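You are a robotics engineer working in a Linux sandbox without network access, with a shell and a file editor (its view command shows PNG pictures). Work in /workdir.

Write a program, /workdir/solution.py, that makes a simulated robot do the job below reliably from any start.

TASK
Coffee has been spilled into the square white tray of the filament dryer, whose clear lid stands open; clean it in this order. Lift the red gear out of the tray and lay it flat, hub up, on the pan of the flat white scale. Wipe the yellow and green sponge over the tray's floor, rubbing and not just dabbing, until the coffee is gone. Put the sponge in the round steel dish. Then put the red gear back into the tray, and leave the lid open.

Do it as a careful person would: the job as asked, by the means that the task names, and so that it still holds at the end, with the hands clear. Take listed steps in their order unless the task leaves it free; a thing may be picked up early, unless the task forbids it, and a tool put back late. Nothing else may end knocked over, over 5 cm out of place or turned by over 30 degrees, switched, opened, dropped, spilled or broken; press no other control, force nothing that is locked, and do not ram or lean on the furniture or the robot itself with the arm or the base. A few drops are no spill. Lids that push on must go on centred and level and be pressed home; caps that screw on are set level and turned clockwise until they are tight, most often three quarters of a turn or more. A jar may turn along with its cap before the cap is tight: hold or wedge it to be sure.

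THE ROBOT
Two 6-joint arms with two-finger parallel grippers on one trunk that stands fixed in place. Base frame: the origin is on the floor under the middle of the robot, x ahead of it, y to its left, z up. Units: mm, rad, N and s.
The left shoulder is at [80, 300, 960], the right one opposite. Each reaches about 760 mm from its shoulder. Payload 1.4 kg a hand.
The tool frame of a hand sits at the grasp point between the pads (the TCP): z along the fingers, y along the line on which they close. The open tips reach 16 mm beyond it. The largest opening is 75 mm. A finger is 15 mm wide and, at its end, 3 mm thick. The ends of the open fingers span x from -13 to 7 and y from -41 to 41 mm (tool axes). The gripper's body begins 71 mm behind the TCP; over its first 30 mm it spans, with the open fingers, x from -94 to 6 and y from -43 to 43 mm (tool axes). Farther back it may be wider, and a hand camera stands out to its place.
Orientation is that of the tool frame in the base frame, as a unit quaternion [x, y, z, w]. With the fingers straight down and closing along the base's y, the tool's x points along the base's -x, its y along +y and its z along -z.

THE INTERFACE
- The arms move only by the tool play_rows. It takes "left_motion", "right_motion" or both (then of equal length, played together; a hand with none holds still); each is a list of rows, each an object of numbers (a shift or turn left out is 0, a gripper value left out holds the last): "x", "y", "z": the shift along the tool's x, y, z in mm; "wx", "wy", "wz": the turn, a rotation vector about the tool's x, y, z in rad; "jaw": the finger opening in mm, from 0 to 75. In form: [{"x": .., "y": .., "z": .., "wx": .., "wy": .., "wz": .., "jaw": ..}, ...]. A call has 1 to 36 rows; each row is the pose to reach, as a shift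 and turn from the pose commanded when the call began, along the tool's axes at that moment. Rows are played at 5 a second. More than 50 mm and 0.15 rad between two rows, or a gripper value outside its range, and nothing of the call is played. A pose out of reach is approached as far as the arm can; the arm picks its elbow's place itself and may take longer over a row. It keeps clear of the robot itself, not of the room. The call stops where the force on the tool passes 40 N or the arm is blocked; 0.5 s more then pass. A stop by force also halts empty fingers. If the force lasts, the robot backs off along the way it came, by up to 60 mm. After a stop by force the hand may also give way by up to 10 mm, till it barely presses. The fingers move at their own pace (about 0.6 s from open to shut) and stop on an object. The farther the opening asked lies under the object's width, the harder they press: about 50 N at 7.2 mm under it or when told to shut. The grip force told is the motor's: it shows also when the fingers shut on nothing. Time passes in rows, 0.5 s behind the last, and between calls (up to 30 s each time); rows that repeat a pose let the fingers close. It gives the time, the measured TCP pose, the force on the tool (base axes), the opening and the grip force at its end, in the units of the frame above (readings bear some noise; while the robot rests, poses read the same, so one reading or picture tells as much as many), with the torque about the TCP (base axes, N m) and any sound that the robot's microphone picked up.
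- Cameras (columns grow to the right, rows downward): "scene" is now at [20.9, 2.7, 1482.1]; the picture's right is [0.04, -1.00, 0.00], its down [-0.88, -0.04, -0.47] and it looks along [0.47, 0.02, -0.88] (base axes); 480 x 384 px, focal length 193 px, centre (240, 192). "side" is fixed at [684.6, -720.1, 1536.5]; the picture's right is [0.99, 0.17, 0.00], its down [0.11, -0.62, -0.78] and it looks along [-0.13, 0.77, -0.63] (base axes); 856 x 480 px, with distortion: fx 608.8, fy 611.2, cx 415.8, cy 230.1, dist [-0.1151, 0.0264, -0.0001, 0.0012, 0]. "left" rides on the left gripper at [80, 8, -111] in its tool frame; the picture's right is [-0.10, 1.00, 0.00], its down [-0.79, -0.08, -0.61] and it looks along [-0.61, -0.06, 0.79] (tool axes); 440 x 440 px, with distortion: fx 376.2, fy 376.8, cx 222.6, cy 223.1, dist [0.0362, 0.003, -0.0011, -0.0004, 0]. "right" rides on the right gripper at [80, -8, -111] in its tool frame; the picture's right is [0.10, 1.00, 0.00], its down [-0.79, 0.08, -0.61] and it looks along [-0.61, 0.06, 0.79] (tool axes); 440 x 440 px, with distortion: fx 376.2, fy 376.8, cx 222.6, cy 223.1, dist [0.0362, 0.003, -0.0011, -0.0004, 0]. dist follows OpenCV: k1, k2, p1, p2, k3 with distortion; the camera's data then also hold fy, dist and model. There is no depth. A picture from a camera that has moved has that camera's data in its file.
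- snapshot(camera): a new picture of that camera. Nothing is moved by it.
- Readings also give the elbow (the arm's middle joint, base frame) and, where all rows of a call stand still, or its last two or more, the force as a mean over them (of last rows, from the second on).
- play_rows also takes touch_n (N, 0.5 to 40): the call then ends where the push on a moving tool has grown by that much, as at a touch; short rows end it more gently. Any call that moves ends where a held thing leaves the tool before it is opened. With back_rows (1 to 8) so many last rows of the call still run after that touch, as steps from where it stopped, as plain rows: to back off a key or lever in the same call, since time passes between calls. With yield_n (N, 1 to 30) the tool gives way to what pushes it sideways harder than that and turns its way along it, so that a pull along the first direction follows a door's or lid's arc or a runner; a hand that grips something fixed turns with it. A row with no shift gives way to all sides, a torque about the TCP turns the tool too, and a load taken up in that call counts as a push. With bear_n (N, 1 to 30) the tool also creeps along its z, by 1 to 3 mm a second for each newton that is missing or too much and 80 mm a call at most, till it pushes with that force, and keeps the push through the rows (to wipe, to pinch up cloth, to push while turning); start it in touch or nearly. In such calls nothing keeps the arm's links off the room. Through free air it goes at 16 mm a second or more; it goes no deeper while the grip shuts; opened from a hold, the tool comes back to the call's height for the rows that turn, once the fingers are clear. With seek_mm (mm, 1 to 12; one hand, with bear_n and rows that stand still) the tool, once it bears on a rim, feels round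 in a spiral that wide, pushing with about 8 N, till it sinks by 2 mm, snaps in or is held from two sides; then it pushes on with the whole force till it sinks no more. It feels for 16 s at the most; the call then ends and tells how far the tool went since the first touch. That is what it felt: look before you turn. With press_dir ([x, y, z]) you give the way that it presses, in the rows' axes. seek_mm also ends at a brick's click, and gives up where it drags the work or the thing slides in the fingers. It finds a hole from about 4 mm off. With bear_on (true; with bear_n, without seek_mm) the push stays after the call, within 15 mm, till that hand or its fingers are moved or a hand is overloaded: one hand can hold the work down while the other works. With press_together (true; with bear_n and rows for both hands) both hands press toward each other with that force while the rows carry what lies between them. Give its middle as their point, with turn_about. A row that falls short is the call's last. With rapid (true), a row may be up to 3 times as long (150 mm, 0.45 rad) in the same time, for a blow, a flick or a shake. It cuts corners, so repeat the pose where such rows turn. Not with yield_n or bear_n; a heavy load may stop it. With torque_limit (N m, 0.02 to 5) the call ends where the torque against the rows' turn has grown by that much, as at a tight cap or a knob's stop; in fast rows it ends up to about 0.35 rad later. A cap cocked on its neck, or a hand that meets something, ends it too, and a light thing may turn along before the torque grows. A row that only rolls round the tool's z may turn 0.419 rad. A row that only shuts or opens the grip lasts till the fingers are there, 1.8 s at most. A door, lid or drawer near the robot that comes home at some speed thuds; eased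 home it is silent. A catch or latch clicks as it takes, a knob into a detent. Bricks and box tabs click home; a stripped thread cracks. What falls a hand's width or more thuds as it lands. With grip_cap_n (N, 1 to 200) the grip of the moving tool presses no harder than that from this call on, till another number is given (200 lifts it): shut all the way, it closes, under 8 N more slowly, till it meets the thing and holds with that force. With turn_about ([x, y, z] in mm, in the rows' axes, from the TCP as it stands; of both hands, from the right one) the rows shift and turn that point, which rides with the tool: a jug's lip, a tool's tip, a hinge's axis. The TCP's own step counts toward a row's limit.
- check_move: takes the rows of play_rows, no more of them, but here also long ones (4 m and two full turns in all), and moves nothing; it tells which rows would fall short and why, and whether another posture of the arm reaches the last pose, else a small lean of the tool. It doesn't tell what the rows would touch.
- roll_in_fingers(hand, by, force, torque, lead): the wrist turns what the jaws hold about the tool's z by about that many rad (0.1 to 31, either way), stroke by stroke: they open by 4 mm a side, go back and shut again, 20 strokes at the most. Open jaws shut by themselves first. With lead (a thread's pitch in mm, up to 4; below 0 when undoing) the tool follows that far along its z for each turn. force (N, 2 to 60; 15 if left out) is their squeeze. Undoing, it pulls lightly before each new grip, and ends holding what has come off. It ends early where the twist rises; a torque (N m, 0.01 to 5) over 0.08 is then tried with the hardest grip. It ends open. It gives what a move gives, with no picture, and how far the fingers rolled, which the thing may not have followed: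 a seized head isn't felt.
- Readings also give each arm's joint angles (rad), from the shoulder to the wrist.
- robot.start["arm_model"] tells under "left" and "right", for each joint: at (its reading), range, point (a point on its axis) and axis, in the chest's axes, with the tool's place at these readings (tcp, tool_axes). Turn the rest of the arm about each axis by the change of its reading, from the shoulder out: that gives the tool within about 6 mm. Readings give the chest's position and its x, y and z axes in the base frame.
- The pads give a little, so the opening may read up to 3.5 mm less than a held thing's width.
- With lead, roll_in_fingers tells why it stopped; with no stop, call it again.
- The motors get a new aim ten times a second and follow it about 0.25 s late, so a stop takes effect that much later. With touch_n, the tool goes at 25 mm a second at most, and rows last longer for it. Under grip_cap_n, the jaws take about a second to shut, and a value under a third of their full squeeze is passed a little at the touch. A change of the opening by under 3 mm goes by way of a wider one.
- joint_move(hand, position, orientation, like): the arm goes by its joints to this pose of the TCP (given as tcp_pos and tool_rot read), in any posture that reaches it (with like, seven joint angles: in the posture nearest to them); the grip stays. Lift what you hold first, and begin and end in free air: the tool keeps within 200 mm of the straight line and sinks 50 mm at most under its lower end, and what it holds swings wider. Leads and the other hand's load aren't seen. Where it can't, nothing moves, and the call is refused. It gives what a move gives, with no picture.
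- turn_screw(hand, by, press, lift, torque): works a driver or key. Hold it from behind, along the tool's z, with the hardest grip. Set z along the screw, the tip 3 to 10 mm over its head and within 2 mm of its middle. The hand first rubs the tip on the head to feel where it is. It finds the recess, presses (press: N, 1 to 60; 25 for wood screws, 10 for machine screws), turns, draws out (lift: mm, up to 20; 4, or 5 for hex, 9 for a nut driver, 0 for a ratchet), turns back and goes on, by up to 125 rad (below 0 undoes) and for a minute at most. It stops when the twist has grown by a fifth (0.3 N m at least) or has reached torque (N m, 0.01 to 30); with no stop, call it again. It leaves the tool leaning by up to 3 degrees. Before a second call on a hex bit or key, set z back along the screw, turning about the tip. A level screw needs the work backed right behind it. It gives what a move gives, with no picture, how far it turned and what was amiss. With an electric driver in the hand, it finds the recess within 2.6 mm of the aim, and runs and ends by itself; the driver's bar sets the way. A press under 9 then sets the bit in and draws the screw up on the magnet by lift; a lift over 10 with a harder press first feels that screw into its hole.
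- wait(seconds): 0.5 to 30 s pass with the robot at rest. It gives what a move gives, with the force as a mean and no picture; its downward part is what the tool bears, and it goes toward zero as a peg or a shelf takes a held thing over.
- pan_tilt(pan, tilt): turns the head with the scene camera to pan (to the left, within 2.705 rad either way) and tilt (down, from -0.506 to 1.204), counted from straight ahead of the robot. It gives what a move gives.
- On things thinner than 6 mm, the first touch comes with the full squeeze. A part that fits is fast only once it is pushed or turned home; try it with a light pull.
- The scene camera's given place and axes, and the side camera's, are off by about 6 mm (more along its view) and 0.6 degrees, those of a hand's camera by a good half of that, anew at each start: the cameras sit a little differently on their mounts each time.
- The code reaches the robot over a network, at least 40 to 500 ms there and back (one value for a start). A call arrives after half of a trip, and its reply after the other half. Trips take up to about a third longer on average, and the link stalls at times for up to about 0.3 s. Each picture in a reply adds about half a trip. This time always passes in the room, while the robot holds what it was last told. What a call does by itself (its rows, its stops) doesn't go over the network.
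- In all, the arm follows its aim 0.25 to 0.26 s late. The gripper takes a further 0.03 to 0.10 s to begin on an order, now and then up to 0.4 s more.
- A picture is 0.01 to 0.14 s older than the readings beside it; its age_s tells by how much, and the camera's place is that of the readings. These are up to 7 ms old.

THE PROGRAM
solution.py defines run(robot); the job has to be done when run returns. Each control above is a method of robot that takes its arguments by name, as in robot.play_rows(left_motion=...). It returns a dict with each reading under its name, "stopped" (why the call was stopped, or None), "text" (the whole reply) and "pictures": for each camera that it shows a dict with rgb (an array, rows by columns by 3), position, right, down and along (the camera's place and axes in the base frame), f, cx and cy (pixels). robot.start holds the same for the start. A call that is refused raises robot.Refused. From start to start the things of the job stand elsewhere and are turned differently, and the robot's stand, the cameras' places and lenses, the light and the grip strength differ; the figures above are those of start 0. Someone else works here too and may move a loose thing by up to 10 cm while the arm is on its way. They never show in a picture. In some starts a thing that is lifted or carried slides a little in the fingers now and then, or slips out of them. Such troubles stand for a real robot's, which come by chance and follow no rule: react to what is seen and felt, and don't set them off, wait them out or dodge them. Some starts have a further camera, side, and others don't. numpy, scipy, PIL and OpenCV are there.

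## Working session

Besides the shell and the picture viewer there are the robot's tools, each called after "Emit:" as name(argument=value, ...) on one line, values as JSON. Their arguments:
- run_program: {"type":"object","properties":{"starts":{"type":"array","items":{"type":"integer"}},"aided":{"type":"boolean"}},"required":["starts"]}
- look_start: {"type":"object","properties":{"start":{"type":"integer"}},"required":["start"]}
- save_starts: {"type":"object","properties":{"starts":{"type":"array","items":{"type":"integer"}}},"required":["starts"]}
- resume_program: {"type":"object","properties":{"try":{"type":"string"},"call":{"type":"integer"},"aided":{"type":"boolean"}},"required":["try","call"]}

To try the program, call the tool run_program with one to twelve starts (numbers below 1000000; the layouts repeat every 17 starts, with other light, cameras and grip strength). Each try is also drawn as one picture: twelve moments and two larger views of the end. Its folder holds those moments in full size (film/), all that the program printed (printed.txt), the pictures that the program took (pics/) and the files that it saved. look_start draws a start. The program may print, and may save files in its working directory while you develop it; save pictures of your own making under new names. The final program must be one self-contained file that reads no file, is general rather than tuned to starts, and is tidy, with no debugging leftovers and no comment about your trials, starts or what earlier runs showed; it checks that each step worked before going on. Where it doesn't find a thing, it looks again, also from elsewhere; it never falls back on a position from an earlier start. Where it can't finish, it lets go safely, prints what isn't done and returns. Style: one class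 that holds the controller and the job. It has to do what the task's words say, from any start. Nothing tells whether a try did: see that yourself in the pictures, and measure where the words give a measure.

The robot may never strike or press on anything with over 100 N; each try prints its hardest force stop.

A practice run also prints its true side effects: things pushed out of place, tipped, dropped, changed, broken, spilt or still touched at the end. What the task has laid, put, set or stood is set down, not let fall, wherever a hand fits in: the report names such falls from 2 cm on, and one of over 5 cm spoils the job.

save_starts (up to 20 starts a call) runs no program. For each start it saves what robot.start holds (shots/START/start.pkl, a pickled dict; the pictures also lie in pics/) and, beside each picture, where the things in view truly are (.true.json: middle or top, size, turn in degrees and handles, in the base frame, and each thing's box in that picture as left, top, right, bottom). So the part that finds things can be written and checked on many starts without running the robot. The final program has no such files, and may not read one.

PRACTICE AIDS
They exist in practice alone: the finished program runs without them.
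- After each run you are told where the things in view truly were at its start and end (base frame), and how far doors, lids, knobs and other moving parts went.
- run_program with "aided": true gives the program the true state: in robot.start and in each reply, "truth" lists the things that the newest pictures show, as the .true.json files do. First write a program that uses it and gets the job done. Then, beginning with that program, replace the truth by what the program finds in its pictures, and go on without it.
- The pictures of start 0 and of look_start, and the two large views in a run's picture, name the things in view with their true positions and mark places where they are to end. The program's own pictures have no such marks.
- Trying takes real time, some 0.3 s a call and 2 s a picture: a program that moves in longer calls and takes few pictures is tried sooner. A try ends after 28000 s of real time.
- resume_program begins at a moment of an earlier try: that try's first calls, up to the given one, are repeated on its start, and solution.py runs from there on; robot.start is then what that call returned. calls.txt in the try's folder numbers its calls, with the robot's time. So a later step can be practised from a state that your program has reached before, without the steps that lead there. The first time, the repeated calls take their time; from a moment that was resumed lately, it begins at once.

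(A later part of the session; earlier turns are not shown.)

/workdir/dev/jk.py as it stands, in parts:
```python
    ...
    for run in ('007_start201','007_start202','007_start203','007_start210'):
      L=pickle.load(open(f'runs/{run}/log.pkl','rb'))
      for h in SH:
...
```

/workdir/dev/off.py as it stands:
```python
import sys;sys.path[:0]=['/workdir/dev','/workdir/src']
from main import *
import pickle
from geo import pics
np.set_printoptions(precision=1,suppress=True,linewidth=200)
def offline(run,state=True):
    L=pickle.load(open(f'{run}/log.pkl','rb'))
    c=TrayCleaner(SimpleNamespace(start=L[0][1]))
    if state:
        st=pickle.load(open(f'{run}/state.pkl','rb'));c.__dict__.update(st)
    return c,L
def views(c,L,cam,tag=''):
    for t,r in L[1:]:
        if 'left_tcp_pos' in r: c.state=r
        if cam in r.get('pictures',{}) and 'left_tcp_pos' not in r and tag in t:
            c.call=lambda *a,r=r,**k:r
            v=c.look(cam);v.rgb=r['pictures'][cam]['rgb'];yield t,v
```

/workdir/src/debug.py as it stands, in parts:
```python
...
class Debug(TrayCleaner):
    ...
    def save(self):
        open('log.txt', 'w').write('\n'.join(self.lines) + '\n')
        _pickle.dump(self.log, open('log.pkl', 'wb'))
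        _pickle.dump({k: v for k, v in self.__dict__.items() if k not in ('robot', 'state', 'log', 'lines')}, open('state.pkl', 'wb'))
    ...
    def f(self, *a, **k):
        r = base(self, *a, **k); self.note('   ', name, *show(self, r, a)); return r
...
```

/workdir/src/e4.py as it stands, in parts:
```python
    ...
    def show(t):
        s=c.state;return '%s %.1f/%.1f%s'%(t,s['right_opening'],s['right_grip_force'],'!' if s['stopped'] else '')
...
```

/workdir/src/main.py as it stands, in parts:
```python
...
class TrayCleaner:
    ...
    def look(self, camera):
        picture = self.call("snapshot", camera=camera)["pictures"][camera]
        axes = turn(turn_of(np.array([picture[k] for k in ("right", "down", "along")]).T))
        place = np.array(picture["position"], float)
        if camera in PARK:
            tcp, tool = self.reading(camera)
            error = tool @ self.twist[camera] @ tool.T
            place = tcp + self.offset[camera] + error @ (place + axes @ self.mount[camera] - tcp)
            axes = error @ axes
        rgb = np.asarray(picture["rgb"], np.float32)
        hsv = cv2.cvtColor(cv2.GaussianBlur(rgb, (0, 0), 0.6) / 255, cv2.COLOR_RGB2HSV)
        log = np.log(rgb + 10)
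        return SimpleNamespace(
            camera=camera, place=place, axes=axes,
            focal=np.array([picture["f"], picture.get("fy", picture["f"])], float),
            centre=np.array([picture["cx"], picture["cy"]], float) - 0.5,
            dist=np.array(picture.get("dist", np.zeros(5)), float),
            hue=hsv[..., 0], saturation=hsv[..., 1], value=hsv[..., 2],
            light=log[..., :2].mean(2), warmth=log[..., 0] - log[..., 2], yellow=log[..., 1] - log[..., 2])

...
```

Emit:
run_program(starts=[309,401,402,403,404,405,406,407,408,409], aided=true)

```text
start 309: the program ran to its end; ended at 210 s after 123 calls; force stops 0; side effects: none; picture: runs/012_start309/film.png
truly, at the start (base frame, mm): printed gear middle [566.0, 134.0, 818.0], turned -45.0 degrees; parts scale pan top [391.0, 186.0, 778.0], turned -45.0 degrees; sponge middle [564.0, -168.0, 776.0]; marble dish middle [740.0, -130.0, 781.0], turned 135.0 degrees; dryer chamber top [566.0, 71.0, 809.0], turned -45.0 degrees; printed bearing block middle [396.0, 382.0, 771.0], turned -45.0 degrees; parts scale middle [378.0, 173.0, 769.0], turned -45.0 degrees; parts scale tare button middle [356.0, 74.0, 779.0], slid to -0.0 (shut 0.0, open 2.0); build plate middle [523.0, 523.0, 847.0], turned -45.0 degrees; bed carriage middle [523.0, 523.0, 836.0], slid to 0.0 (shut 0.0, open 130.0); filament dryer switch middle [447.0, 51.0, 785.0], turned to -12.0 degrees (shut -12.0, open 12.0); filament spool middle [251.0, 534.0, 782.0], turned -25.0 degrees; filament dryer middle [566.0, 71.0, 802.0], turned -45.0 degrees; filament dryer lid middle [667.0, 172.0, 940.0], turned to 105.0 degrees (shut 0.0, open 105.0); filament printer middle [588.0, 557.0,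 943.0], turned -45.0 degrees; print head middle [566.0, 566.0, 1017.0], slid to 0.0 (shut -60.0, open 60.0)
truly, at the end (base frame, mm): printed gear middle [567.0, 98.0, 818.0], turned -47.0 degrees; parts scale pan top [391.0, 186.0, 778.0], turned -45.0 degrees; sponge middle [743.0, -123.0, 790.0]; marble dish middle [740.0, -130.0, 781.0], turned 135.0 degrees; dryer chamber top [566.0, 71.0, 809.0], turned -45.0 degrees; printed bearing block middle [396.0, 382.0, 771.0], turned -45.0 degrees; parts scale middle [378.0, 173.0, 769.0], turned -45.0 degrees; filament spool middle [251.0, 534.0, 782.0], turned -25.0 degrees; parts scale tare button middle [356.0, 74.0, 779.0], slid to -0.0 (shut 0.0, open 2.0); build plate middle [523.0, 523.0, 847.0], turned -45.0 degrees; bed carriage middle [523.0, 523.0, 836.0], slid to 0.0 (shut 0.0, open 130.0); filament dryer switch middle [447.0, 51.0, 785.0], turned to -12.0 degrees (shut -12.0, open 12.0); glue stick middle [343.0, 647.0, 808.0], turned -45.0 degrees; print head cable middle [597.0, 492.0, 1094.0]; print head middle [566.0, 566.0, 1017.0], slid to 0.0 (shut -60.0, open 60.0); filament tube middle [546.0, 584.0, 1114.0]
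truly, parts that move: parts scale tare button slides from 0 (shut) to 2 (open) mm: -0 at the start, -0 to -0 on the way, -0 at the end; bed carriage slides from 0 (shut) to 130 (open) mm: 0 at the start, 0 to 0 on the way, 0 at the end; filament dryer switch turns from -12 (shut) to 12 (open) degrees: -12 at the start, -12 to -12 on the way, -12 at the end; filament dryer lid turns from 0 (shut) to 105 (open) degrees: 105 at the start, 105 to 105 on the way, 105 at the end; print head slides from -60 (shut) to 60 (open) mm: 0 at the start, 0 to 0 on the way, 0 at the end; print key slides from 0 (shut) to 2 (open) mm: -0 at the start, -0 to -0 on the way, -0 at the end; printer stop key slides from 0 (shut) to 2 (open) mm: -0 at the start, -0 to -0 on the way, -0 at the end; turntable switch turns from -12 (shut) to 12 (open) degrees: -12 at the start, -12 to -12 on the way, -12 at the end
All steps are done.

start 401: the program ran to its end; ended at 172 s after 115 calls; force stops 0; side effects: none; picture: runs/012_start401/film.png
truly, at the start (base frame, mm): printed gear middle [530.0, 170.0, 818.0], turned -45.0 degrees; parts scale pan top [356.0, 221.0, 778.0], turned -45.0 degrees; sponge middle [508.0, -126.0, 776.0]; marble dish middle [657.0, -56.0, 781.0], turned -39.0 degrees; dryer chamber top [530.0, 106.0, 809.0], turned -45.0 degrees; parts scale middle [343.0, 209.0, 769.0], turned -45.0 degrees; printed bearing block middle [361.0, 417.0, 771.0], turned -45.0 degrees; print key middle [484.0, 448.0, 790.0], slid to -0.0 (shut 0.0, open 2.0); parts scale tare button middle [321.0, 109.0, 779.0], slid to -0.0 (shut 0.0, open 2.0); filament dryer middle [530.0, 106.0, 802.0], turned -45.0 degrees; filament dryer lid middle [632.0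, 208.0, 940.0], turned to 105.0 degrees (shut 0.0, open 105.0); build plate middle [488.0, 559.0, 847.0], turned -45.0 degrees; bed carriage middle [488.0, 559.0, 836.0], slid to 0.0 (shut 0.0, open 130.0); filament spool middle [216.0, 569.0, 782.0], turned -25.0 degrees; print head cable middle [561.0, 527.0, 1094.0]; filament printer middle [553.0, 593.0, 943.0], turned -45.0 degrees
truly, at the end (base frame, mm): printed gear middle [528.0, 137.0, 818.0], turned -45.0 degrees; parts scale pan top [356.0, 221.0, 778.0], turned -45.0 degrees; sponge middle [660.0, -48.0, 790.0]; marble dish middle [657.0, -56.0, 781.0], turned -39.0 degrees; dryer chamber top [530.0, 106.0, 809.0], turned -45.0 degrees; parts scale middle [343.0, 209.0, 769.0], turned -45.0 degrees; printed bearing block middle [361.0, 417.0, 771.0], turned -45.0 degrees; parts scale tare button middle [321.0, 109.0, 779.0], slid to -0.0 (shut 0.0, open 2.0); filament spool middle [216.0, 569.0, 782.0], turned -25.0 degrees; build plate middle [488.0, 559.0, 847.0], turned -45.0 degrees; bed carriage middle [488.0, 559.0, 836.0], slid to 0.0 (shut 0.0, open 130.0); filament dryer lid middle [632.0, 208.0, 940.0], turned to 105.0 degrees (shut 0.0, open 105.0); filament dryer middle [530.0, 106.0, 802.0], turned -45.0 degrees; print head cable middle [561.0, 527.0, 1094.0]; print head middle [531.0, 601.0, 1017.0], slid to 0.0 (shut -60.0, open 60.0); glue stick middle [308.0, 682.0, 808.0], turned -45.0 degrees
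truly, parts that move: print key slides from 0 (shut) to 2 (open) mm: -0 at the start, -0 to -0 on the way, -0 at the end; parts scale tare button slides from 0 (shut) to 2 (open) mm: -0 at the start, -0 to -0 on the way, -0 at the end; filament dryer lid turns from 0 (shut) to 105 (open) degrees: 105 at the start, 105 to 105 on the way, 105 at the end; bed carriage slides from 0 (shut) to 130 (open) mm: 0 at the start, 0 to 0 on the way, 0 at the end; print head slides from -60 (shut) to 60 (open) mm: 0 at the start, 0 to 0 on the way, 0 at the end; printer stop key slides from 0 (shut) to 2 (open) mm: -0 at the start, -0 to -0 on the way, -0 at the end; turntable switch turns from -12 (shut) to 12 (open) degrees: -12 at the start, -12 to -12 on the way, -12 at the end; turntable plate turns from 0 (shut) to 360 (open) degrees: 0 at the start, 0 to 0 on the way, 0 at the end
All steps are done.

start 402: the program ran to its end; ended at 159 s after 109 calls; force stops 0; side effects: none; picture: runs/012_start402/film.png
truly, at the start (base frame, mm): printed gear middle [530.0, 170.0, 818.0], turned -45.0 degrees; parts scale pan top [356.0, 221.0, 778.0], turned -45.0 degrees; sponge middle [503.0, -110.0, 776.0]; marble dish middle [720.0, -92.0, 781.0], turned 33.0 degrees; dryer chamber top [530.0, 106.0, 809.0], turned -45.0 degrees; parts scale tare button middle [321.0, 109.0, 779.0], slid to -0.0 (shut 0.0, open 2.0); parts scale middle [343.0, 209.0, 769.0], turned -45.0 degrees; filament dryer switch middle [411.0, 86.0, 785.0], turned to -12.0 degrees (shut -12.0, open 12.0); filament dryer middle [530.0, 106.0, 802.0], turned -45.0 degrees; printed bearing block middle [361.0, 417.0, 771.0], turned -45.0 degrees; filament dryer lid middle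 [632.0, 208.0, 940.0], turned to 105.0 degrees (shut 0.0, open 105.0)
truly, at the end (base frame, mm): printed gear middle [537.0, 135.0, 818.0], turned -41.0 degrees; parts scale pan top [356.0, 221.0, 778.0], turned -45.0 degrees; sponge middle [716.0, -83.0, 790.0]; marble dish middle [720.0, -92.0, 781.0], turned 33.0 degrees; dryer chamber top [530.0, 106.0, 809.0], turned -45.0 degrees; printed bearing block middle [361.0, 417.0, 771.0], turned -45.0 degrees; parts scale middle [343.0, 209.0, 769.0], turned -45.0 degrees; parts scale tare button middle [321.0, 109.0, 779.0], slid to -0.0 (shut 0.0, open 2.0); filament spool middle [216.0, 569.0, 782.0], turned -25.0 degrees; build plate middle [488.0, 559.0, 847.0], turned -45.0 degrees; bed carriage middle [488.0, 559.0, 836.0], slid to 0.0 (shut 0.0, open 130.0); filament dryer lid middle [632.0, 208.0, 940.0], turned to 105.0 degrees (shut 0.0, open 105.0); filament dryer middle [530.0, 106.0, 802.0], turned -45.0 degrees; print head cable middle [561.0, 527.0, 1094.0]; print head middle [531.0, 601.0, 1017.0], slid to 0.0 (shut -60.0, open 60.0); glue stick middle [308.0, 682.0, 808.0], turned -45.0 degrees
truly, parts that move: parts scale tare button slides from 0 (shut) to 2 (open) mm: -0 at the start, -0 to -0 on the way, -0 at the end; filament dryer switch turns from -12 (shut) to 12 (open) degrees: -12 at the start, -12 to -12 on the way, -12 at the end; filament dryer lid turns from 0 (shut) to 105 (open) degrees: 105 at the start, 105 to 105 on the way, 105 at the end; bed carriage slides from 0 (shut) to 130 (open) mm: 0 at the start, 0 to 0 on the way, 0 at the end; print head slides from -60 (shut) to 60 (open) mm: 0 at the start, 0 to 0 on the way, 0 at the end; turntable switch turns from -12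 (shut) to 12 (open) degrees: -12 at the start, -12 to -12 on the way, -12 at the end; turntable plate turns from 0 (shut) to 360 (open) degrees: 0 at the start, 0 to 0 on the way, 0 at the end; top drawer unit drawer slides from 0 (shut) to 455 (open) mm: 0 at the start, 0 to 0 on the way, 0 at the end
All steps are done.

start 403: the program ran to its end; ended at 216 s after 115 calls; force stops 0; side effects: none; picture: runs/012_start403/film.png
truly, at the start (base frame, mm): printed gear middle [566.0, 134.0, 818.0], turned -45.0 degrees; parts scale pan top [391.0, 186.0, 778.0], turned -45.0 degrees; sponge middle [504.0, -121.0, 776.0]; marble dish middle [763.0, -120.0, 781.0], turned -53.0 degrees; dryer chamber top [566.0, 71.0, 809.0], turned -45.0 degrees; parts scale tare button middle [356.0, 74.0, 779.0], slid to -0.0 (shut 0.0, open 2.0); parts scale middle [378.0, 173.0, 769.0], turned -45.0 degrees; filament dryer switch middle [447.0, 51.0, 785.0], turned to -12.0 degrees (shut -12.0, open 12.0); printed bearing block middle [396.0, 382.0, 771.0], turned -45.0 degrees; filament dryer middle [566.0, 71.0, 802.0], turned -45.0 degrees; filament dryer lid middle [667.0, 172.0, 940.0], turned to 105.0 degrees (shut 0.0, open 105.0)
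truly, at the end (base frame, mm): printed gear middle [564.0, 98.0, 818.0], turned -44.0 degrees; parts scale pan top [391.0, 186.0, 778.0], turned -45.0 degrees; sponge middle [770.0, -115.0, 790.0]; marble dish middle [763.0, -119.0, 781.0], turned -53.0 degrees; dryer chamber top [566.0, 71.0, 809.0], turned -45.0 degrees; printed bearing block middle [396.0, 382.0, 771.0], turned -45.0 degrees; parts scale middle [378.0, 173.0, 769.0], turned -45.0 degrees; filament spool middle [251.0, 534.0, 782.0], turned -25.0 degrees; parts scale tare button middle [356.0, 74.0, 779.0], slid to -0.0 (shut 0.0, open 2.0); build plate middle [523.0, 523.0, 847.0], turned -45.0 degrees; bed carriage middle [523.0, 523.0, 836.0], slid to 0.0 (shut 0.0, open 130.0); glue stick middle [343.0, 647.0, 808.0], turned -45.0 degrees; print head middle [566.0, 566.0, 1017.0], slid to 0.0 (shut -60.0, open 60.0); print head cable middle [597.0, 492.0, 1094.0]; filament tube middle [546.0, 584.0, 1114.0]; filament dryer lid middle [667.0, 172.0, 940.0], turned to 105.0 degrees (shut 0.0, open 105.0)
truly, parts that move: parts scale tare button slides from 0 (shut) to 2 (open) mm: -0 at the start, -0 to -0 on the way, -0 at the end; filament dryer switch turns from -12 (shut) to 12 (open) degrees: -12 at the start, -12 to -12 on the way, -12 at the end; filament dryer lid turns from 0 (shut) to 105 (open) degrees: 105 at the start, 105 to 105 on the way, 105 at the end; print key slides from 0 (shut) to 2 (open) mm: -0 at the start, -0 to -0 on the way, -0 at the end; printer stop key slides from 0 (shut) to 2 (open) mm: -0 at the start, -0 to -0 on the way, -0 at the end; bed carriage slides from 0 (shut) to 130 (open) mm: 0 at the start, 0 to 0 on the way, 0 at the end; print head slides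 from -60 (shut) to 60 (open) mm: 0 at the start, 0 to 0 on the way, 0 at the end; turntable switch turns from -12 (shut) to 12 (open) degrees: -12 at the start, -12 to -12 on the way, -12 at the end
All steps are done.

start 404: the program ran to its end; ended at 207 s after 123 calls; force stops 0; side effects: none; picture: runs/012_start404/film.png
truly, at the start (base frame, mm): printed gear middle [530.0, 99.0, 818.0], turned -45.0 degrees; parts scale pan top [356.0, 151.0, 778.0], turned -45.0 degrees; sponge middle [477.0, -178.0, 776.0]; marble dish middle [678.0, -128.0, 781.0], turned 24.0 degrees; dryer chamber top [530.0, 35.0, 809.0], turned -45.0 degrees; printed bearing block middle [361.0, 346.0, 771.0], turned -45.0 degrees; printer stop key middle [508.0, 353.0, 790.0], slid to -0.0 (shut 0.0, open 2.0); build plate middle [488.0, 488.0, 847.0], turned -45.0 degrees; parts scale middle [343.0, 138.0, 769.0], turned -45.0 degrees; bed carriage middle [488.0, 488.0, 836.0], slid to 0.0 (shut 0.0, open 130.0); filament printer middle [553.0, 522.0, 943.0], turned -45.0 degrees; filament spool middle [216.0, 499.0, 782.0], turned -25.0 degrees; filament dryer lid middle [632.0, 137.0, 940.0], turned to 105.0 degrees (shut 0.0, open 105.0); print head middle [531.0, 531.0, 1017.0], slid to 0.0 (shut -60.0, open 60.0); parts scale tare button middle [321.0, 38.0, 779.0], slid to -0.0 (shut 0.0, open 2.0); print head cable middle [561.0, 456.0, 1094.0]
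truly, at the end (base frame, mm): printed gear middle [534.0, 65.0, 818.0], turned -45.0 degrees; parts scale pan top [356.0, 151.0, 778.0], turned -45.0 degrees; sponge middle [687.0, -126.0, 790.0]; marble dish middle [678.0, -128.0, 781.0], turned 24.0 degrees; dryer chamber top [530.0, 35.0, 809.0], turned -45.0 degrees; printed bearing block middle [361.0, 346.0, 771.0], turned -45.0 degrees; filament spool middle [216.0, 499.0, 782.0], turned -25.0 degrees; parts scale middle [343.0, 138.0, 769.0], turned -45.0 degrees; build plate middle [488.0, 488.0, 847.0], turned -45.0 degrees; bed carriage middle [488.0, 488.0, 836.0], slid to 0.0 (shut 0.0, open 130.0); print head middle [531.0, 531.0, 1017.0], slid to 0.0 (shut -60.0, open 60.0); glue stick middle [308.0, 612.0, 808.0], turned -45.0 degrees; print head cable middle [561.0, 456.0, 1094.0]; parts scale tare button middle [321.0, 38.0, 779.0], slid to -0.0 (shut 0.0, open 2.0); filament tube middle [511.0, 548.0, 1114.0]; printer gantry middle [540.0, 572.0, 1027.0], slid to 0.0 (shut 0.0, open 135.0)
truly, parts that move: printer stop key slides from 0 (shut) to 2 (open) mm: -0 at the start, -0 to -0 on the way, -0 at the end; bed carriage slides from 0 (shut) to 130 (open) mm: 0 at the start, 0 to 0 on the way, 0 at the end; filament dryer lid turns from 0 (shut) to 105 (open) degrees: 105 at the start, 105 to 105 on the way, 105 at the end; print head slides from -60 (shut) to 60 (open) mm: 0 at the start, 0 to 0 on the way, 0 at the end; parts scale tare button slides from 0 (shut) to 2 (open) mm: -0 at the start, -0 to -0 on the way, -0 at the end; print key slides from 0 (shut) to 2 (open) mm: -0 at the start, -0 to -0 on the way, -0 at the end; turntable switch turns from -12 (shut) to 12 (open) degrees: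 -12 at the start, -12 to -12 on the way, -12 at the end; printer gantry slides from 0 (shut) to 135 (open) mm: 0 at the start, 0 to 0 on the way, 0 at the end
All steps are done.

start 405: the program ran to its end; ended at 157 s after 110 calls; force stops 0; side effects: none; picture: runs/012_start405/film.png
truly, at the start (base frame, mm): printed gear middle [530.0, 99.0, 818.0], turned -45.0 degrees; parts scale pan top [356.0, 151.0, 778.0], turned -45.0 degrees; sponge middle [503.0, -197.0, 776.0]; marble dish middle [688.0, -168.0, 781.0], turned -138.0 degrees; dryer chamber top [530.0, 35.0, 809.0], turned -45.0 degrees; printed bearing block middle [361.0, 346.0, 771.0], turned -45.0 degrees; printer stop key middle [508.0, 353.0, 790.0], slid to -0.0 (shut 0.0, open 2.0); parts scale middle [343.0, 138.0, 769.0], turned -45.0 degrees; build plate middle [488.0, 488.0, 847.0], turned -45.0 degrees; bed carriage middle [488.0, 488.0, 836.0], slid to 0.0 (shut 0.0, open 130.0); filament spool middle [216.0, 499.0, 782.0], turned -25.0 degrees; filament dryer lid middle [632.0, 137.0, 940.0], turned to 105.0 degrees (shut 0.0, open 105.0); filament printer middle [553.0, 522.0, 943.0], turned -45.0 degrees; parts scale tare button middle [321.0, 38.0, 779.0], slid to -0.0 (shut 0.0, open 2.0); print head middle [531.0, 531.0, 1017.0], slid to 0.0 (shut -60.0, open 60.0); print head cable middle [561.0, 456.0, 1094.0]
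truly, at the end (base frame, mm): printed gear middle [533.0, 62.0, 818.0], turned -46.0 degrees; parts scale pan top [356.0, 151.0, 778.0], turned -45.0 degrees; sponge middle [695.0, -170.0, 790.0]; marble dish middle [688.0, -168.0, 781.0], turned -137.0 degrees; dryer chamber top [530.0, 35.0, 809.0], turned -45.0 degrees; printed bearing block middle [361.0, 346.0, 771.0], turned -45.0 degrees; filament spool middle [216.0, 499.0, 782.0], turned -25.0 degrees; parts scale middle [343.0, 138.0, 769.0], turned -45.0 degrees; build plate middle [488.0, 488.0, 847.0], turned -45.0 degrees; bed carriage middle [488.0, 488.0, 836.0], slid to 0.0 (shut 0.0, open 130.0); print head middle [531.0, 531.0, 1017.0], slid to 0.0 (shut -60.0, open 60.0); print head cable middle [561.0, 456.0, 1094.0]; glue stick middle [308.0, 612.0, 808.0], turned -45.0 degrees; parts scale tare button middle [321.0, 38.0, 779.0], slid to -0.0 (shut 0.0, open 2.0); filament tube middle [511.0, 548.0, 1114.0]; printer gantry middle [540.0, 572.0, 1027.0], slid to 0.0 (shut 0.0, open 135.0)
truly, parts that move: printer stop key slides from 0 (shut) to 2 (open) mm: -0 at the start, -0 to -0 on the way, -0 at the end; bed carriage slides from 0 (shut) to 130 (open) mm: 0 at the start, 0 to 0 on the way, 0 at the end; filament dryer lid turns from 0 (shut) to 105 (open) degrees: 105 at the start, 105 to 105 on the way, 105 at the end; parts scale tare button slides from 0 (shut) to 2 (open) mm: -0 at the start, -0 to -0 on the way, -0 at the end; print head slides from -60 (shut) to 60 (open) mm: 0 at the start, 0 to 0 on the way, 0 at the end; printer switch turns from -12 (shut) to 12 (open) degrees: -12 at the start, -12 to -12 on the way, -12 at the end; print key slides from 0 (shut) to 2 (open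) mm: -0 at the start, -0 to -0 on the way, -0 at the end; turntable switch turns from -12 (shut) to 12 (open) degrees: -12 at the start, -12 to -12 on the way, -12 at the end
All steps are done.

start 406: the program ran to its end; ended at 191 s after 118 calls; force stops 0; side effects: none; picture: runs/012_start406/film.png
truly, at the start (base frame, mm): printed gear middle [566.0, 134.0, 818.0], turned -45.0 degrees; parts scale pan top [391.0, 186.0, 778.0], turned -45.0 degrees; sponge middle [537.0, -133.0, 776.0]; marble dish middle [696.0, -71.0, 781.0], turned -139.0 degrees; dryer chamber top [566.0, 71.0, 809.0], turned -45.0 degrees; printed bearing block middle [396.0, 382.0, 771.0], turned -45.0 degrees; parts scale middle [378.0, 173.0, 769.0], turned -45.0 degrees; print key middle [519.0, 413.0, 790.0], slid to -0.0 (shut 0.0, open 2.0); parts scale tare button middle [356.0, 74.0, 779.0], slid to -0.0 (shut 0.0, open 2.0); build plate middle [523.0, 523.0, 847.0], turned -45.0 degrees; bed carriage middle [523.0, 523.0, 836.0], slid to 0.0 (shut 0.0, open 130.0); filament spool middle [251.0, 534.0, 782.0], turned -25.0 degrees; filament dryer middle [566.0, 71.0, 802.0], turned -45.0 degrees; filament dryer lid middle [667.0, 172.0, 940.0], turned to 105.0 degrees (shut 0.0, open 105.0); filament printer middle [588.0, 557.0, 943.0], turned -45.0 degrees; print head middle [566.0, 566.0, 1017.0], slid to 0.0 (shut -60.0, open 60.0)
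truly, at the end (base frame, mm): printed gear middle [565.0, 100.0, 818.0], turned -40.0 degrees; parts scale pan top [391.0, 186.0, 778.0], turned -45.0 degrees; sponge middle [700.0, -70.0, 790.0]; marble dish middle [696.0, -71.0, 781.0], turned -139.0 degrees; dryer chamber top [566.0, 71.0, 809.0], turned -45.0 degrees; printed bearing block middle [396.0, 382.0, 771.0], turned -45.0 degrees; parts scale middle [378.0, 173.0, 769.0], turned -45.0 degrees; filament spool middle [251.0, 534.0, 782.0], turned -25.0 degrees; parts scale tare button middle [356.0, 74.0, 779.0], slid to -0.0 (shut 0.0, open 2.0); build plate middle [523.0, 523.0, 847.0], turned -45.0 degrees; bed carriage middle [523.0, 523.0, 836.0], slid to 0.0 (shut 0.0, open 130.0); glue stick middle [343.0, 647.0, 808.0], turned -45.0 degrees; print head cable middle [597.0, 492.0, 1094.0]; print head middle [566.0, 566.0, 1017.0], slid to 0.0 (shut -60.0, open 60.0); filament tube middle [546.0, 584.0, 1114.0]; filament dryer lid middle [667.0, 172.0, 940.0], turned to 105.0 degrees (shut 0.0, open 105.0)
truly, parts that move: print key slides from 0 (shut) to 2 (open) mm: -0 at the start, -0 to -0 on the way, -0 at the end; parts scale tare button slides from 0 (shut) to 2 (open) mm: -0 at the start, -0 to -0 on the way, -0 at the end; bed carriage slides from 0 (shut) to 130 (open) mm: 0 at the start, 0 to 0 on the way, 0 at the end; filament dryer lid turns from 0 (shut) to 105 (open) degrees: 105 at the start, 105 to 105 on the way, 105 at the end; print head slides from -60 (shut) to 60 (open) mm: 0 at the start, 0 to 0 on the way, 0 at the end; printer stop key slides from 0 (shut) to 2 (open) mm: -0 at the start, -0 to -0 on the way, -0 at the end; turntable switch turns from -12 (shut)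 to 12 (open) degrees: -12 at the start, -12 to -12 on the way, -12 at the end; turntable plate turns from 0 (shut) to 360 (open) degrees: 0 at the start, 0 to 0 on the way, 0 at the end
All steps are done.

start 407: the program ran to its end; ended at 182 s after 127 calls; force stops 0; side effects: none; picture: runs/012_start407/film.png
truly, at the start (base frame, mm): printed gear middle [601.0, 99.0, 818.0], turned -45.0 degrees; parts scale pan top [426.0, 151.0, 778.0], turned -45.0 degrees; sponge middle [531.0, -153.0, 776.0]; marble dish middle [700.0, -225.0, 781.0], turned 123.0 degrees; dryer chamber top [601.0, 35.0, 809.0], turned -45.0 degrees; printed bearing block middle [431.0, 346.0, 771.0], turned -45.0 degrees; print key middle [554.0, 378.0, 790.0], slid to -0.0 (shut 0.0, open 2.0); parts scale middle [414.0, 138.0, 769.0], turned -45.0 degrees; printer stop key middle [579.0, 353.0, 790.0], slid to -0.0 (shut 0.0, open 2.0); printer switch middle [422.0, 507.0, 786.0], turned to -12.0 degrees (shut -12.0, open 12.0); build plate middle [559.0, 488.0, 847.0], turned -45.0 degrees; filament spool middle [286.0, 499.0, 782.0], turned -25.0 degrees; bed carriage middle [559.0, 488.0, 836.0], slid to 0.0 (shut 0.0, open 130.0); parts scale tare button middle [392.0, 38.0, 779.0], slid to -0.0 (shut 0.0, open 2.0); glue stick middle [378.0, 612.0, 808.0], turned -45.0 degrees; filament printer middle [624.0, 522.0, 943.0], turned -45.0 degrees
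truly, at the end (base frame, mm): printed gear middle [598.0, 62.0, 818.0], turned -46.0 degrees; parts scale pan top [426.0, 151.0, 778.0], turned -45.0 degrees; sponge middle [707.0, -230.0, 790.0]; marble dish middle [700.0, -225.0, 781.0], turned 123.0 degrees; dryer chamber top [601.0, 35.0, 809.0], turned -45.0 degrees; printed bearing block middle [431.0, 346.0, 771.0], turned -45.0 degrees; filament spool middle [286.0, 499.0, 782.0], turned -25.0 degrees; parts scale middle [414.0, 138.0, 769.0], turned -45.0 degrees; printer switch middle [422.0, 507.0, 786.0], turned to -12.0 degrees (shut -12.0, open 12.0); build plate middle [559.0, 488.0, 847.0], turned -45.0 degrees; bed carriage middle [559.0, 488.0, 836.0], slid to 0.0 (shut 0.0, open 130.0); glue stick middle [378.0, 612.0, 808.0], turned -45.0 degrees; parts scale tare button middle [392.0, 38.0, 779.0], slid to -0.0 (shut 0.0, open 2.0); print head middle [601.0, 531.0, 1017.0], slid to 0.0 (shut -60.0, open 60.0); print head cable middle [632.0, 456.0, 1094.0]; filament tube middle [582.0, 548.0, 1114.0]
truly, parts that move: print key slides from 0 (shut) to 2 (open) mm: -0 at the start, -0 to -0 on the way, -0 at the end; printer stop key slides from 0 (shut) to 2 (open) mm: -0 at the start, -0 to -0 on the way, -0 at the end; printer switch turns from -12 (shut) to 12 (open) degrees: -12 at the start, -12 to -12 on the way, -12 at the end; bed carriage slides from 0 (shut) to 130 (open) mm: 0 at the start, 0 to 0 on the way, 0 at the end; parts scale tare button slides from 0 (shut) to 2 (open) mm: -0 at the start, -0 to -0 on the way, -0 at the end; print head slides from -60 (shut) to 60 (open) mm: 0 at the start, 0 to 0 on the way, 0 at the end; filament dryer lid turns from 0 (shut) to 105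 (open) degrees: 105 at the start, 105 to 105 on the way, 105 at the end; turntable switch turns from -12 (shut) to 12 (open) degrees: -12 at the start, -12 to -12 on the way, -12 at the end
All steps are done.

start 408: the program ran to its end; ended at 162 s after 113 calls; force stops 0; side effects: none; picture: runs/012_start408/film.png
truly, at the start (base frame, mm): printed gear middle [566.0, 134.0, 818.0], turned -45.0 degrees; parts scale pan top [391.0, 186.0, 778.0], turned -45.0 degrees; sponge middle [573.0, -151.0, 776.0]; marble dish middle [770.0, -131.0, 781.0], turned 38.0 degrees; dryer chamber top [566.0, 71.0, 809.0], turned -45.0 degrees; printed bearing block middle [396.0, 382.0, 771.0], turned -45.0 degrees; parts scale middle [378.0, 173.0, 769.0], turned -45.0 degrees; print key middle [519.0, 413.0, 790.0], slid to -0.0 (shut 0.0, open 2.0); parts scale tare button middle [356.0, 74.0, 779.0], slid to -0.0 (shut 0.0, open 2.0); build plate middle [523.0, 523.0, 847.0], turned -45.0 degrees; bed carriage middle [523.0, 523.0, 836.0], slid to 0.0 (shut 0.0, open 130.0); filament dryer switch middle [447.0, 51.0, 785.0], turned to -12.0 degrees (shut -12.0, open 12.0); filament spool middle [251.0, 534.0, 782.0], turned -25.0 degrees; filament dryer middle [566.0, 71.0, 802.0], turned -45.0 degrees; filament dryer lid middle [667.0, 172.0, 940.0], turned to 105.0 degrees (shut 0.0, open 105.0); filament printer middle [588.0, 557.0, 943.0], turned -45.0 degrees
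truly, at the end (base frame, mm): printed gear middle [563.0, 92.0, 818.0], turned -42.0 degrees; parts scale pan top [391.0, 186.0, 778.0], turned -45.0 degrees; sponge middle [766.0, -133.0, 790.0]; marble dish middle [770.0, -131.0, 781.0], turned 38.0 degrees; dryer chamber top [566.0, 71.0, 809.0], turned -45.0 degrees; printed bearing block middle [396.0, 382.0, 771.0], turned -45.0 degrees; parts scale middle [378.0, 173.0, 769.0], turned -45.0 degrees; filament spool middle [251.0, 534.0, 782.0], turned -25.0 degrees; print key middle [519.0, 413.0, 790.0], slid to -0.0 (shut 0.0, open 2.0); parts scale tare button middle [356.0, 74.0, 779.0], slid to -0.0 (shut 0.0, open 2.0); build plate middle [523.0, 523.0, 847.0], turned -45.0 degrees; bed carriage middle [523.0, 523.0, 836.0], slid to 0.0 (shut 0.0, open 130.0); filament dryer switch middle [447.0, 51.0, 785.0], turned to -12.0 degrees (shut -12.0, open 12.0); glue stick middle [343.0, 647.0, 808.0], turned -45.0 degrees; print head middle [566.0, 566.0, 1017.0], slid to 0.0 (shut -60.0, open 60.0); print head cable middle [597.0, 492.0, 1094.0]
truly, parts that move: print key slides from 0 (shut) to 2 (open) mm: -0 at the start, -0 to -0 on the way, -0 at the end; parts scale tare button slides from 0 (shut) to 2 (open) mm: -0 at the start, -0 to -0 on the way, -0 at the end; bed carriage slides from 0 (shut) to 130 (open) mm: 0 at the start, 0 to 0 on the way, 0 at the end; filament dryer switch turns from -12 (shut) to 12 (open) degrees: -12 at the start, -12 to -12 on the way, -12 at the end; filament dryer lid turns from 0 (shut) to 105 (open) degrees: 105 at the start, 105 to 105 on the way, 105 at the end; print head slides from -60 (shut) to 60 (open) mm: 0 at the start, 0 to 0 on the way, 0 at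 the end; printer stop key slides from 0 (shut) to 2 (open) mm: -0 at the start, -0 to -0 on the way, -0 at the end; turntable switch turns from -12 (shut) to 12 (open) degrees: -12 at the start, -12 to -12 on the way, -12 at the end
All steps are done.

start 409: the program ran to its end; ended at 174 s after 110 calls; force stops 0; side effects: none; picture: runs/012_start409/film.png
truly, at the start (base frame, mm): printed gear middle [530.0, 99.0, 818.0], turned -45.0 degrees; parts scale pan top [356.0, 151.0, 778.0], turned -45.0 degrees; sponge middle [536.0, -232.0, 776.0]; marble dish middle [690.0, -144.0, 781.0], turned 135.0 degrees; dryer chamber top [530.0, 35.0, 809.0], turned -45.0 degrees; printed bearing block middle [361.0, 346.0, 771.0], turned -45.0 degrees; printer stop key middle [508.0, 353.0, 790.0], slid to -0.0 (shut 0.0, open 2.0); parts scale middle [343.0, 138.0, 769.0], turned -45.0 degrees; build plate middle [488.0, 488.0, 847.0], turned -45.0 degrees; bed carriage middle [488.0, 488.0, 836.0], slid to 0.0 (shut 0.0, open 130.0); filament spool middle [216.0, 499.0, 782.0], turned -25.0 degrees; filament printer middle [553.0, 522.0, 943.0], turned -45.0 degrees; filament dryer lid middle [632.0, 137.0, 940.0], turned to 105.0 degrees (shut 0.0, open 105.0); parts scale tare button middle [321.0, 38.0, 779.0], slid to -0.0 (shut 0.0, open 2.0); print head middle [531.0, 531.0, 1017.0], slid to 0.0 (shut -60.0, open 60.0); print head cable middle [561.0, 456.0, 1094.0]
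truly, at the end (base frame, mm): printed gear middle [530.0, 65.0, 818.0], turned -44.0 degrees; parts scale pan top [356.0, 151.0, 778.0], turned -45.0 degrees; sponge middle [694.0, -150.0, 790.0]; marble dish middle [690.0, -144.0, 781.0], turned 135.0 degrees; dryer chamber top [530.0, 35.0, 809.0], turned -45.0 degrees; printed bearing block middle [361.0, 346.0, 771.0], turned -45.0 degrees; filament spool middle [216.0, 499.0, 782.0], turned -25.0 degrees; parts scale middle [343.0, 138.0, 769.0], turned -45.0 degrees; build plate middle [488.0, 488.0, 847.0], turned -45.0 degrees; bed carriage middle [488.0, 488.0, 836.0], slid to 0.0 (shut 0.0, open 130.0); print head middle [531.0, 531.0, 1017.0], slid to 0.0 (shut -60.0, open 60.0); glue stick middle [308.0, 612.0, 808.0], turned -45.0 degrees; print head cable middle [561.0, 456.0, 1094.0]; parts scale tare button middle [321.0, 38.0, 779.0], slid to -0.0 (shut 0.0, open 2.0); filament tube middle [511.0, 548.0, 1114.0]; printer gantry middle [540.0, 572.0, 1027.0], slid to 0.0 (shut 0.0, open 135.0)
truly, parts that move: printer stop key slides from 0 (shut) to 2 (open) mm: -0 at the start, -0 to -0 on the way, -0 at the end; bed carriage slides from 0 (shut) to 130 (open) mm: 0 at the start, 0 to 0 on the way, 0 at the end; filament dryer lid turns from 0 (shut) to 105 (open) degrees: 105 at the start, 105 to 105 on the way, 105 at the end; parts scale tare button slides from 0 (shut) to 2 (open) mm: -0 at the start, -0 to -0 on the way, -0 at the end; print head slides from -60 (shut) to 60 (open) mm: 0 at the start, 0 to 0 on the way, 0 at the end; print key slides from 0 (shut) to 2 (open) mm: -0 at the start, -0 to -0 on the way, -0 at the end; turntable switch turns from -12 (shut) to 12 (open) degrees: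 -12 at the start, -12 to -12 on the way, -12 at the end; turntable plate turns from 0 (shut) to 360 (open) degrees: 0 at the start, 0 to 0 on the way, 0 at the end
All steps are done.
```

```bash
cd /workdir; cat > dev/summ.py <<'EOF'
import sys,re,glob
for run in sorted(sum((glob.glob('runs/'+a) for a in sys.argv[1:]),[])):
    T=open(run+'/log.txt').read().splitlines()
    cof=[l.split()[1] for l in T if l.startswith('    coffee')]
    takes=[l.split()[3] for l in T if l.startswith('    grip') and l.split()[2]=='0']
    finds=''.join(l.split()[1][0] for l in T if l.startswith('    find'))
    stops=[l.split()[0]+':'+l.split(' bend ')[1][5:45] for l in T if ' bend ' in l and ' err ' in l and len(l.split(' bend ')[1].strip())>5]
    sd=[l.split()[1][0]+l.split()[3] for l in T if l.startswith('    set_down')]
    shares=[float(l.split()[1]) for l in T if l.startswith('    fit_tray')]
    tools=[l.split('tool ')[1] for l in T if l.startswith('    fit_outline')]
    print(run[5:],'coffee',*cof,'| grips',*takes,'|',finds,'| down',*sd,'| tray>=%.2f(%d)'%(min(shares),len(shares)),*stops)
EOF
python3 dev/summ.py '012*' '011*'; python3 dev/tint.py 012_start309 012_start404 012_start406 012_start407 012_start408 | cut -c1-150
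```

```text
011_start311 coffee 828 0 | grips 14.60 41.20 14.90 | tsdgsggssgg | down T-1.06 T1.11 T0.63 | tray>=0.73(3)
011_start318 coffee 810 9 9 13 8 8 | grips 14.60 44.90 | tsdgsggs | down T1.06 T-1.80 | tray>=0.73(7)
011_start342 coffee 806 0 | grips 14.70 46.10 14.40 | tsdgsggssgg | down T0.38 T-0.82 T0.67 | tray>=0.74(3)
011_start343 coffee 818 0 | grips 14.70 44.20 14.70 | tsdgsggssgg | down T0.39 T10.78 T2.20 | tray>=0.72(3)
011_start346 coffee 818 0 | grips 14.80 43.30 14.80 | tsdgsggssgg | down T-2.18 T-0.68 T-0.95 | tray>=0.69(3)
012_start309 coffee 298 0 | grips 14.70 44.50 14.70 | tsdgsggssggg | down T-3.12 T9.29 T0.93 | tray>=0.70(3)
012_start401 coffee 316 0 | grips 15.10 44.40 14.80 | tsdgsggssgg | down T-0.44 T2.22 T-0.51 | tray>=0.72(3)
012_start402 coffee 297 0 | grips 14.60 43.80 14.70 | tsdgsggssgg | down T-0.52 T6.93 T4.43 | tray>=0.76(3)
012_start403 coffee 317 0 | grips 14.70 42.90 14.40 | tsdgsggssgg | down T-5.46 T8.24 T1.38 | tray>=0.70(3)
012_start404 coffee 317 0 | grips 14.70 43.30 14.60 | tsdgsggssggg | down T-0.59 T7.40 T1.43 | tray>=0.75(3)
012_start405 coffee 298 0 | grips 14.30 44.60 14.80 | tsdgsggssgg | down T-0.34 T3.04 T1.47 | tray>=0.78(3)
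012_start406 coffee 298 0 | grips 14.90 44.70 14.80 | tsdgsggssgg | down T-0.79 T3.24 T0.27 | tray>=0.72(3)
012_start407 coffee 294 0 | grips 14.70 44.50 14.70 | tsdgsgggssgg | down T-5.03 T2.19 T1.04 | tray>=0.73(3)
012_start408 coffee 299 0 | grips 14.60 45.60 14.50 | tsdgsggssgg | down T0.53 T-2.78 T1.00 | tray>=0.71(3)
012_start409 coffee 307 0 | grips 14.50 45.20 14.70 | tsdgsggssgg | down T-1.75 T-0.46 T0.99 | tray>=0.72(3)
012_start309 pre 0.50 n=141 | mean 0.004 max 0.009 out 0.020|
012_start404 pre 0.58 n=157 | mean 0.003 max 0.010 out 0.026|
012_start406 pre 0.48 n=143 | mean 0.004 max 0.010 out 0.015|
012_start407 pre 0.55 n=141 | mean 0.005 max 0.014 out 0.013|
012_start408 pre 0.51 n=143 | mean 0.000 max 0.008 out 0.030|
```

```bash
cd /workdir; for r in 012_start309 012_start404 012_start407 009_start309; do echo $r; grep -E "find gear|fit_outline|take_gear to" runs/$r/log.txt | grep -vE "77[0-9]\.[0-9]\] .*[0-9]\] 0\.[0-9]+ tool \[[-0-9.]+,[-0-9.]+,[0-9]{3}" | sed -E 's/ F \[.*//; s/^    //' | cut -c1-75 | grep -E "find gear|fit_outline" | awk '{printf "%s %s; ", ($1=="find"?"\nHEAD":""), ($1=="find"?$3:$2)}'; echo; done; grep -nE "register<wipe" runs/009_start309/log.txt | cut -c1-60; grep -B4 "register<wipe to" runs/009_start309/log.txt | cut -c1-100
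```

```text
012_start309

HEAD [567.5,140.1,809.]; 
HEAD [567.5,140.1,809.];  [569.7,140.8,811.];  [569.1,141.5,811.];  [569.2,141.3,812.];  [570.2,142.4,811.3]; 
HEAD [398.,188.3,778.];  [573.2,-170.5,757.8];  [573.2,-170.5,757.9];  [573.4,-173.3,760.2];  [573.4,-173.3,760.2];  [572.7,-172.8,759.];  [572.6,-172.8,759.]; 
HEAD [398.2,188.3,778.];  [400.,191.,776.7];  [331.,144.6,777.6];  [331.,144.6,777.6]; 
HEAD [330.,139.8,778.];  [328.4,141.6,777.3];  [328.2,143.4,777.8];  [329.,144.6,777.5];  [328.7,141.9,777.7]; 
HEAD [569.2,103.8,809.]; 
012_start404

HEAD [531.2,102.1,809.]; 
HEAD [531.2,102.1,809.];  [527.9,105.8,810.1];  [527.9,106.5,810.3];  [527.7,106.5,810.4];  [527.9,108.4,809.4];  [528.4,108.7,810.3]; 
HEAD [367.1,152.2,778.];  [486.9,-178.,761.2];  [486.9,-178.,761.2];  [485.4,-176.4,759.9];  [485.4,-176.5,760.];  [483.7,-175.8,758.7];  [483.7,-175.9,758.7];  [484.4,-176.,759.8];  [484.4,-176.1,759.8]; 
HEAD [367.7,151.5,778.];  [365.9,156.3,778.6];  [327.1,110.5,778.4];  [327.1,110.5,778.4]; 
HEAD [327.2,104.8,778.];  [325.8,110.5,778.9];  [326.1,111.7,778.3];  [326.6,112.1,777.9];  [326.3,112.3,777.9]; 
HEAD [535.4,68.6,809.]; 
012_start407

HEAD [602.7,105.5,809.]; 
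HEAD [602.7,105.5,809.];  [623.9,95.2,844.7];  [623.9,95.1,844.8]; 
HEAD [602.7,105.5,809.];  [605.1,103.6,814.1];  [603.7,100.4,813.];  [602.,101.1,812.8];  [601.6,100.7,812.4]; 
HEAD [432.3,150.5,778.];  [538.,-146.8,759.1];  [538.,-146.8,759.1];  [539.6,-149.4,757.9];  [539.6,-149.4,757.9];  [539.,-149.3,757.8];  [539.,-149.3,757.8]; 
HEAD [431.7,150.2,778.];  [433.8,153.3,779.1];  [434.1,151.9,777.4];  [434.8,153.2,777.2];  [436.,152.6,776.7]; 
HEAD [600.4,67.2,809.]; 
009_start309

HEAD [567.5,140.7,809.]; 
HEAD [567.5,140.7,809.];  [568.2,72.7,815.];  [568.6,72.1,814.7]; 
HEAD [569.7,70.3,809.];  [566.1,69.6,816.];  [566.6,69.3,816.];  [565.7,69.3,814.];  [567.1,72.1,815.2]; 
HEAD [406.6,183.9,778.];  [570.5,-172.2,758.4];  [570.5,-172.2,758.4];  [570.6,-174.5,760.1];  [570.6,-174.5,760.1];  [570.2,-174.4,759.3];  [570.2,-174.4,759.3]; 
75:50 79.7s r register<wipe to [500.,5.,944.] d 388.00 err [
76:51 snap right register<wipe
48 snap scene find<find_gear
    find gear [406.6,183.9,778.]
49 snap scene on_pan<lay_gear
    spot_pan [394.,191.6,778.] 46.00
50 79.7s r register<wipe to [500.,5.,944.] d 388.00 err [1.4,-1.4,-2.] 0.20 F [4.9,3.8,2.5] jaw 75.4
```

```bash
cd /workdir; cat > dev/show.py <<'EOF'
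import sys,pickle,numpy as np,cv2
from PIL import Image
# show.py run n n n ... : pictures of those calls
run=sys.argv[1];L=pickle.load(open(f'runs/{run}/log.pkl','rb'));T=[]
for a in sys.argv[2:]:
    n,_,cam=a.partition(':')
    for t,r in L[1:]:
        if t.split()[0]==n:
            for k,p in r.get('pictures',{}).items():
                if cam and k!=cam: continue
                im=np.asarray(p['rgb'])
                if k=='scene': im=cv2.resize(im[60:260,150:350],(400,400),interpolation=cv2.INTER_CUBIC)
                im=cv2.resize(im,(int(im.shape[1]*400/im.shape[0]),400)).copy()
                cv2.putText(im,t[:30],(4,16),0,.5,(255,255,0),1);T.append(im)
cols=min(len(T),3);T+=[np.zeros_like(T[0])]*(-len(T)%cols)
Image.fromarray(np.vstack([np.hstack(T[i:i+cols]) for i in range(0,len(T),cols)])).save('v/a.png')
EOF
sed -n '/^19 /,/^34 /p' runs/012_start407/log.txt | cut -c1-140; python3 dev/show.py 012_start407 $(grep -E "snap left take_gear" runs/012_start407/log.txt | head -3 | cut -d' ' -f1)
```

```text
19 snap scene on_pan<put_gear
    spot_pan [425.5,154.5,778.] 46.00
20 snap scene find<find_gear
    find gear [602.7,105.5,809.]
    best_pose 26.00 [599.8,108.2,835.6] head -43.00 tilt 26.00 gap 19.96 bend 0.55
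21 27.0s l take_gear<put_gear to [595.,112.,890.] d 384.00 err [4.4,-0.4,7.5] 1.20 F [-14.2,5.2,-2.4] jaw 36.10 0.00 bend 0.33 
22 snap left take_gear<put_gear
    fit_outline [623.9,95.2,844.7] [-0.2,-1.1,-0.] 0.64 tool [-1.7,3.7,60.5]
    fit_outline [623.9,95.1,844.8] [-0.1,-1.,0.] 0.76 tool [-1.7,3.7,60.5]
    grip 23 36.00 36.10 0.10 [597.2,112.3,891.6] 
24 31.3s l park<let_go to [288.,333.,950.] d 384.00 err [0.8,1.2,-1.2] 0.90 F [4.9,-1.1,1.2] jaw 36.10 0.10 bend 1.71 
25 snap scene on_pan<put_gear
    spot_pan [425.8,154.3,778.] 45.00
26 snap scene find<find_gear
    find gear [602.7,105.5,809.]
    best_pose 26.00 [599.8,108.2,835.6] head -43.00 tilt 26.00 gap 19.96 bend 0.55
27 35.5s l take_gear<put_gear to [595.,112.,890.] d 383.00 err [-6.,0.6,-9.4] 0.80 F [-12.4,4.1,-2.8] jaw 36.10 0.00 bend 0.47 
28 36.8s l take_gear<put_gear to [595.,112.,890.] d 11.00 err [1.5,1.4,-0.5] 0.60 F [-10.1,2.8,-2.1] jaw 36.10 0.00 bend 0.32 
29 snap left take_gear<put_gear
    fit_outline [605.1,103.6,814.1] [-0.1,0.2,0.] 0.62 tool [20.9,-2.1,73.8]
30 38.5s l take_gear<put_gear to [602.,106.,863.] d 29.00 err [-0.1,-2.4,3.7] 0.20 F [-0.3,0.7,1.3] jaw 36.10 0.10 bend 0.36 
31 snap left take_gear<put_gear
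    fit_outline [603.7,100.4,813.] [-0.,0.1,-0.] 0.68 tool [20.4,-1.3,49.5]
32 40.2s l take_gear<put_gear to [601.,103.,849.] d 18.00 err [-0.1,0.9,-2.9] 0.50 F [-0.9,0.6,-1.5] jaw 36.10 0.10 bend 0.45 
33 snap left take_gear<put_gear
    fit_outline [602.,101.1,812.8] [0.1,-0.,-0.] 0.56 tool [11.6,-1.3,30.9]
34 41.9s l take_gear<put_gear to [599.,104.,837.] d 8.00 err [0.1,-0.8,0.8] 0.20 F [9.9,-3.5,1.] jaw 36.10 0.00 bend 0.52 
```

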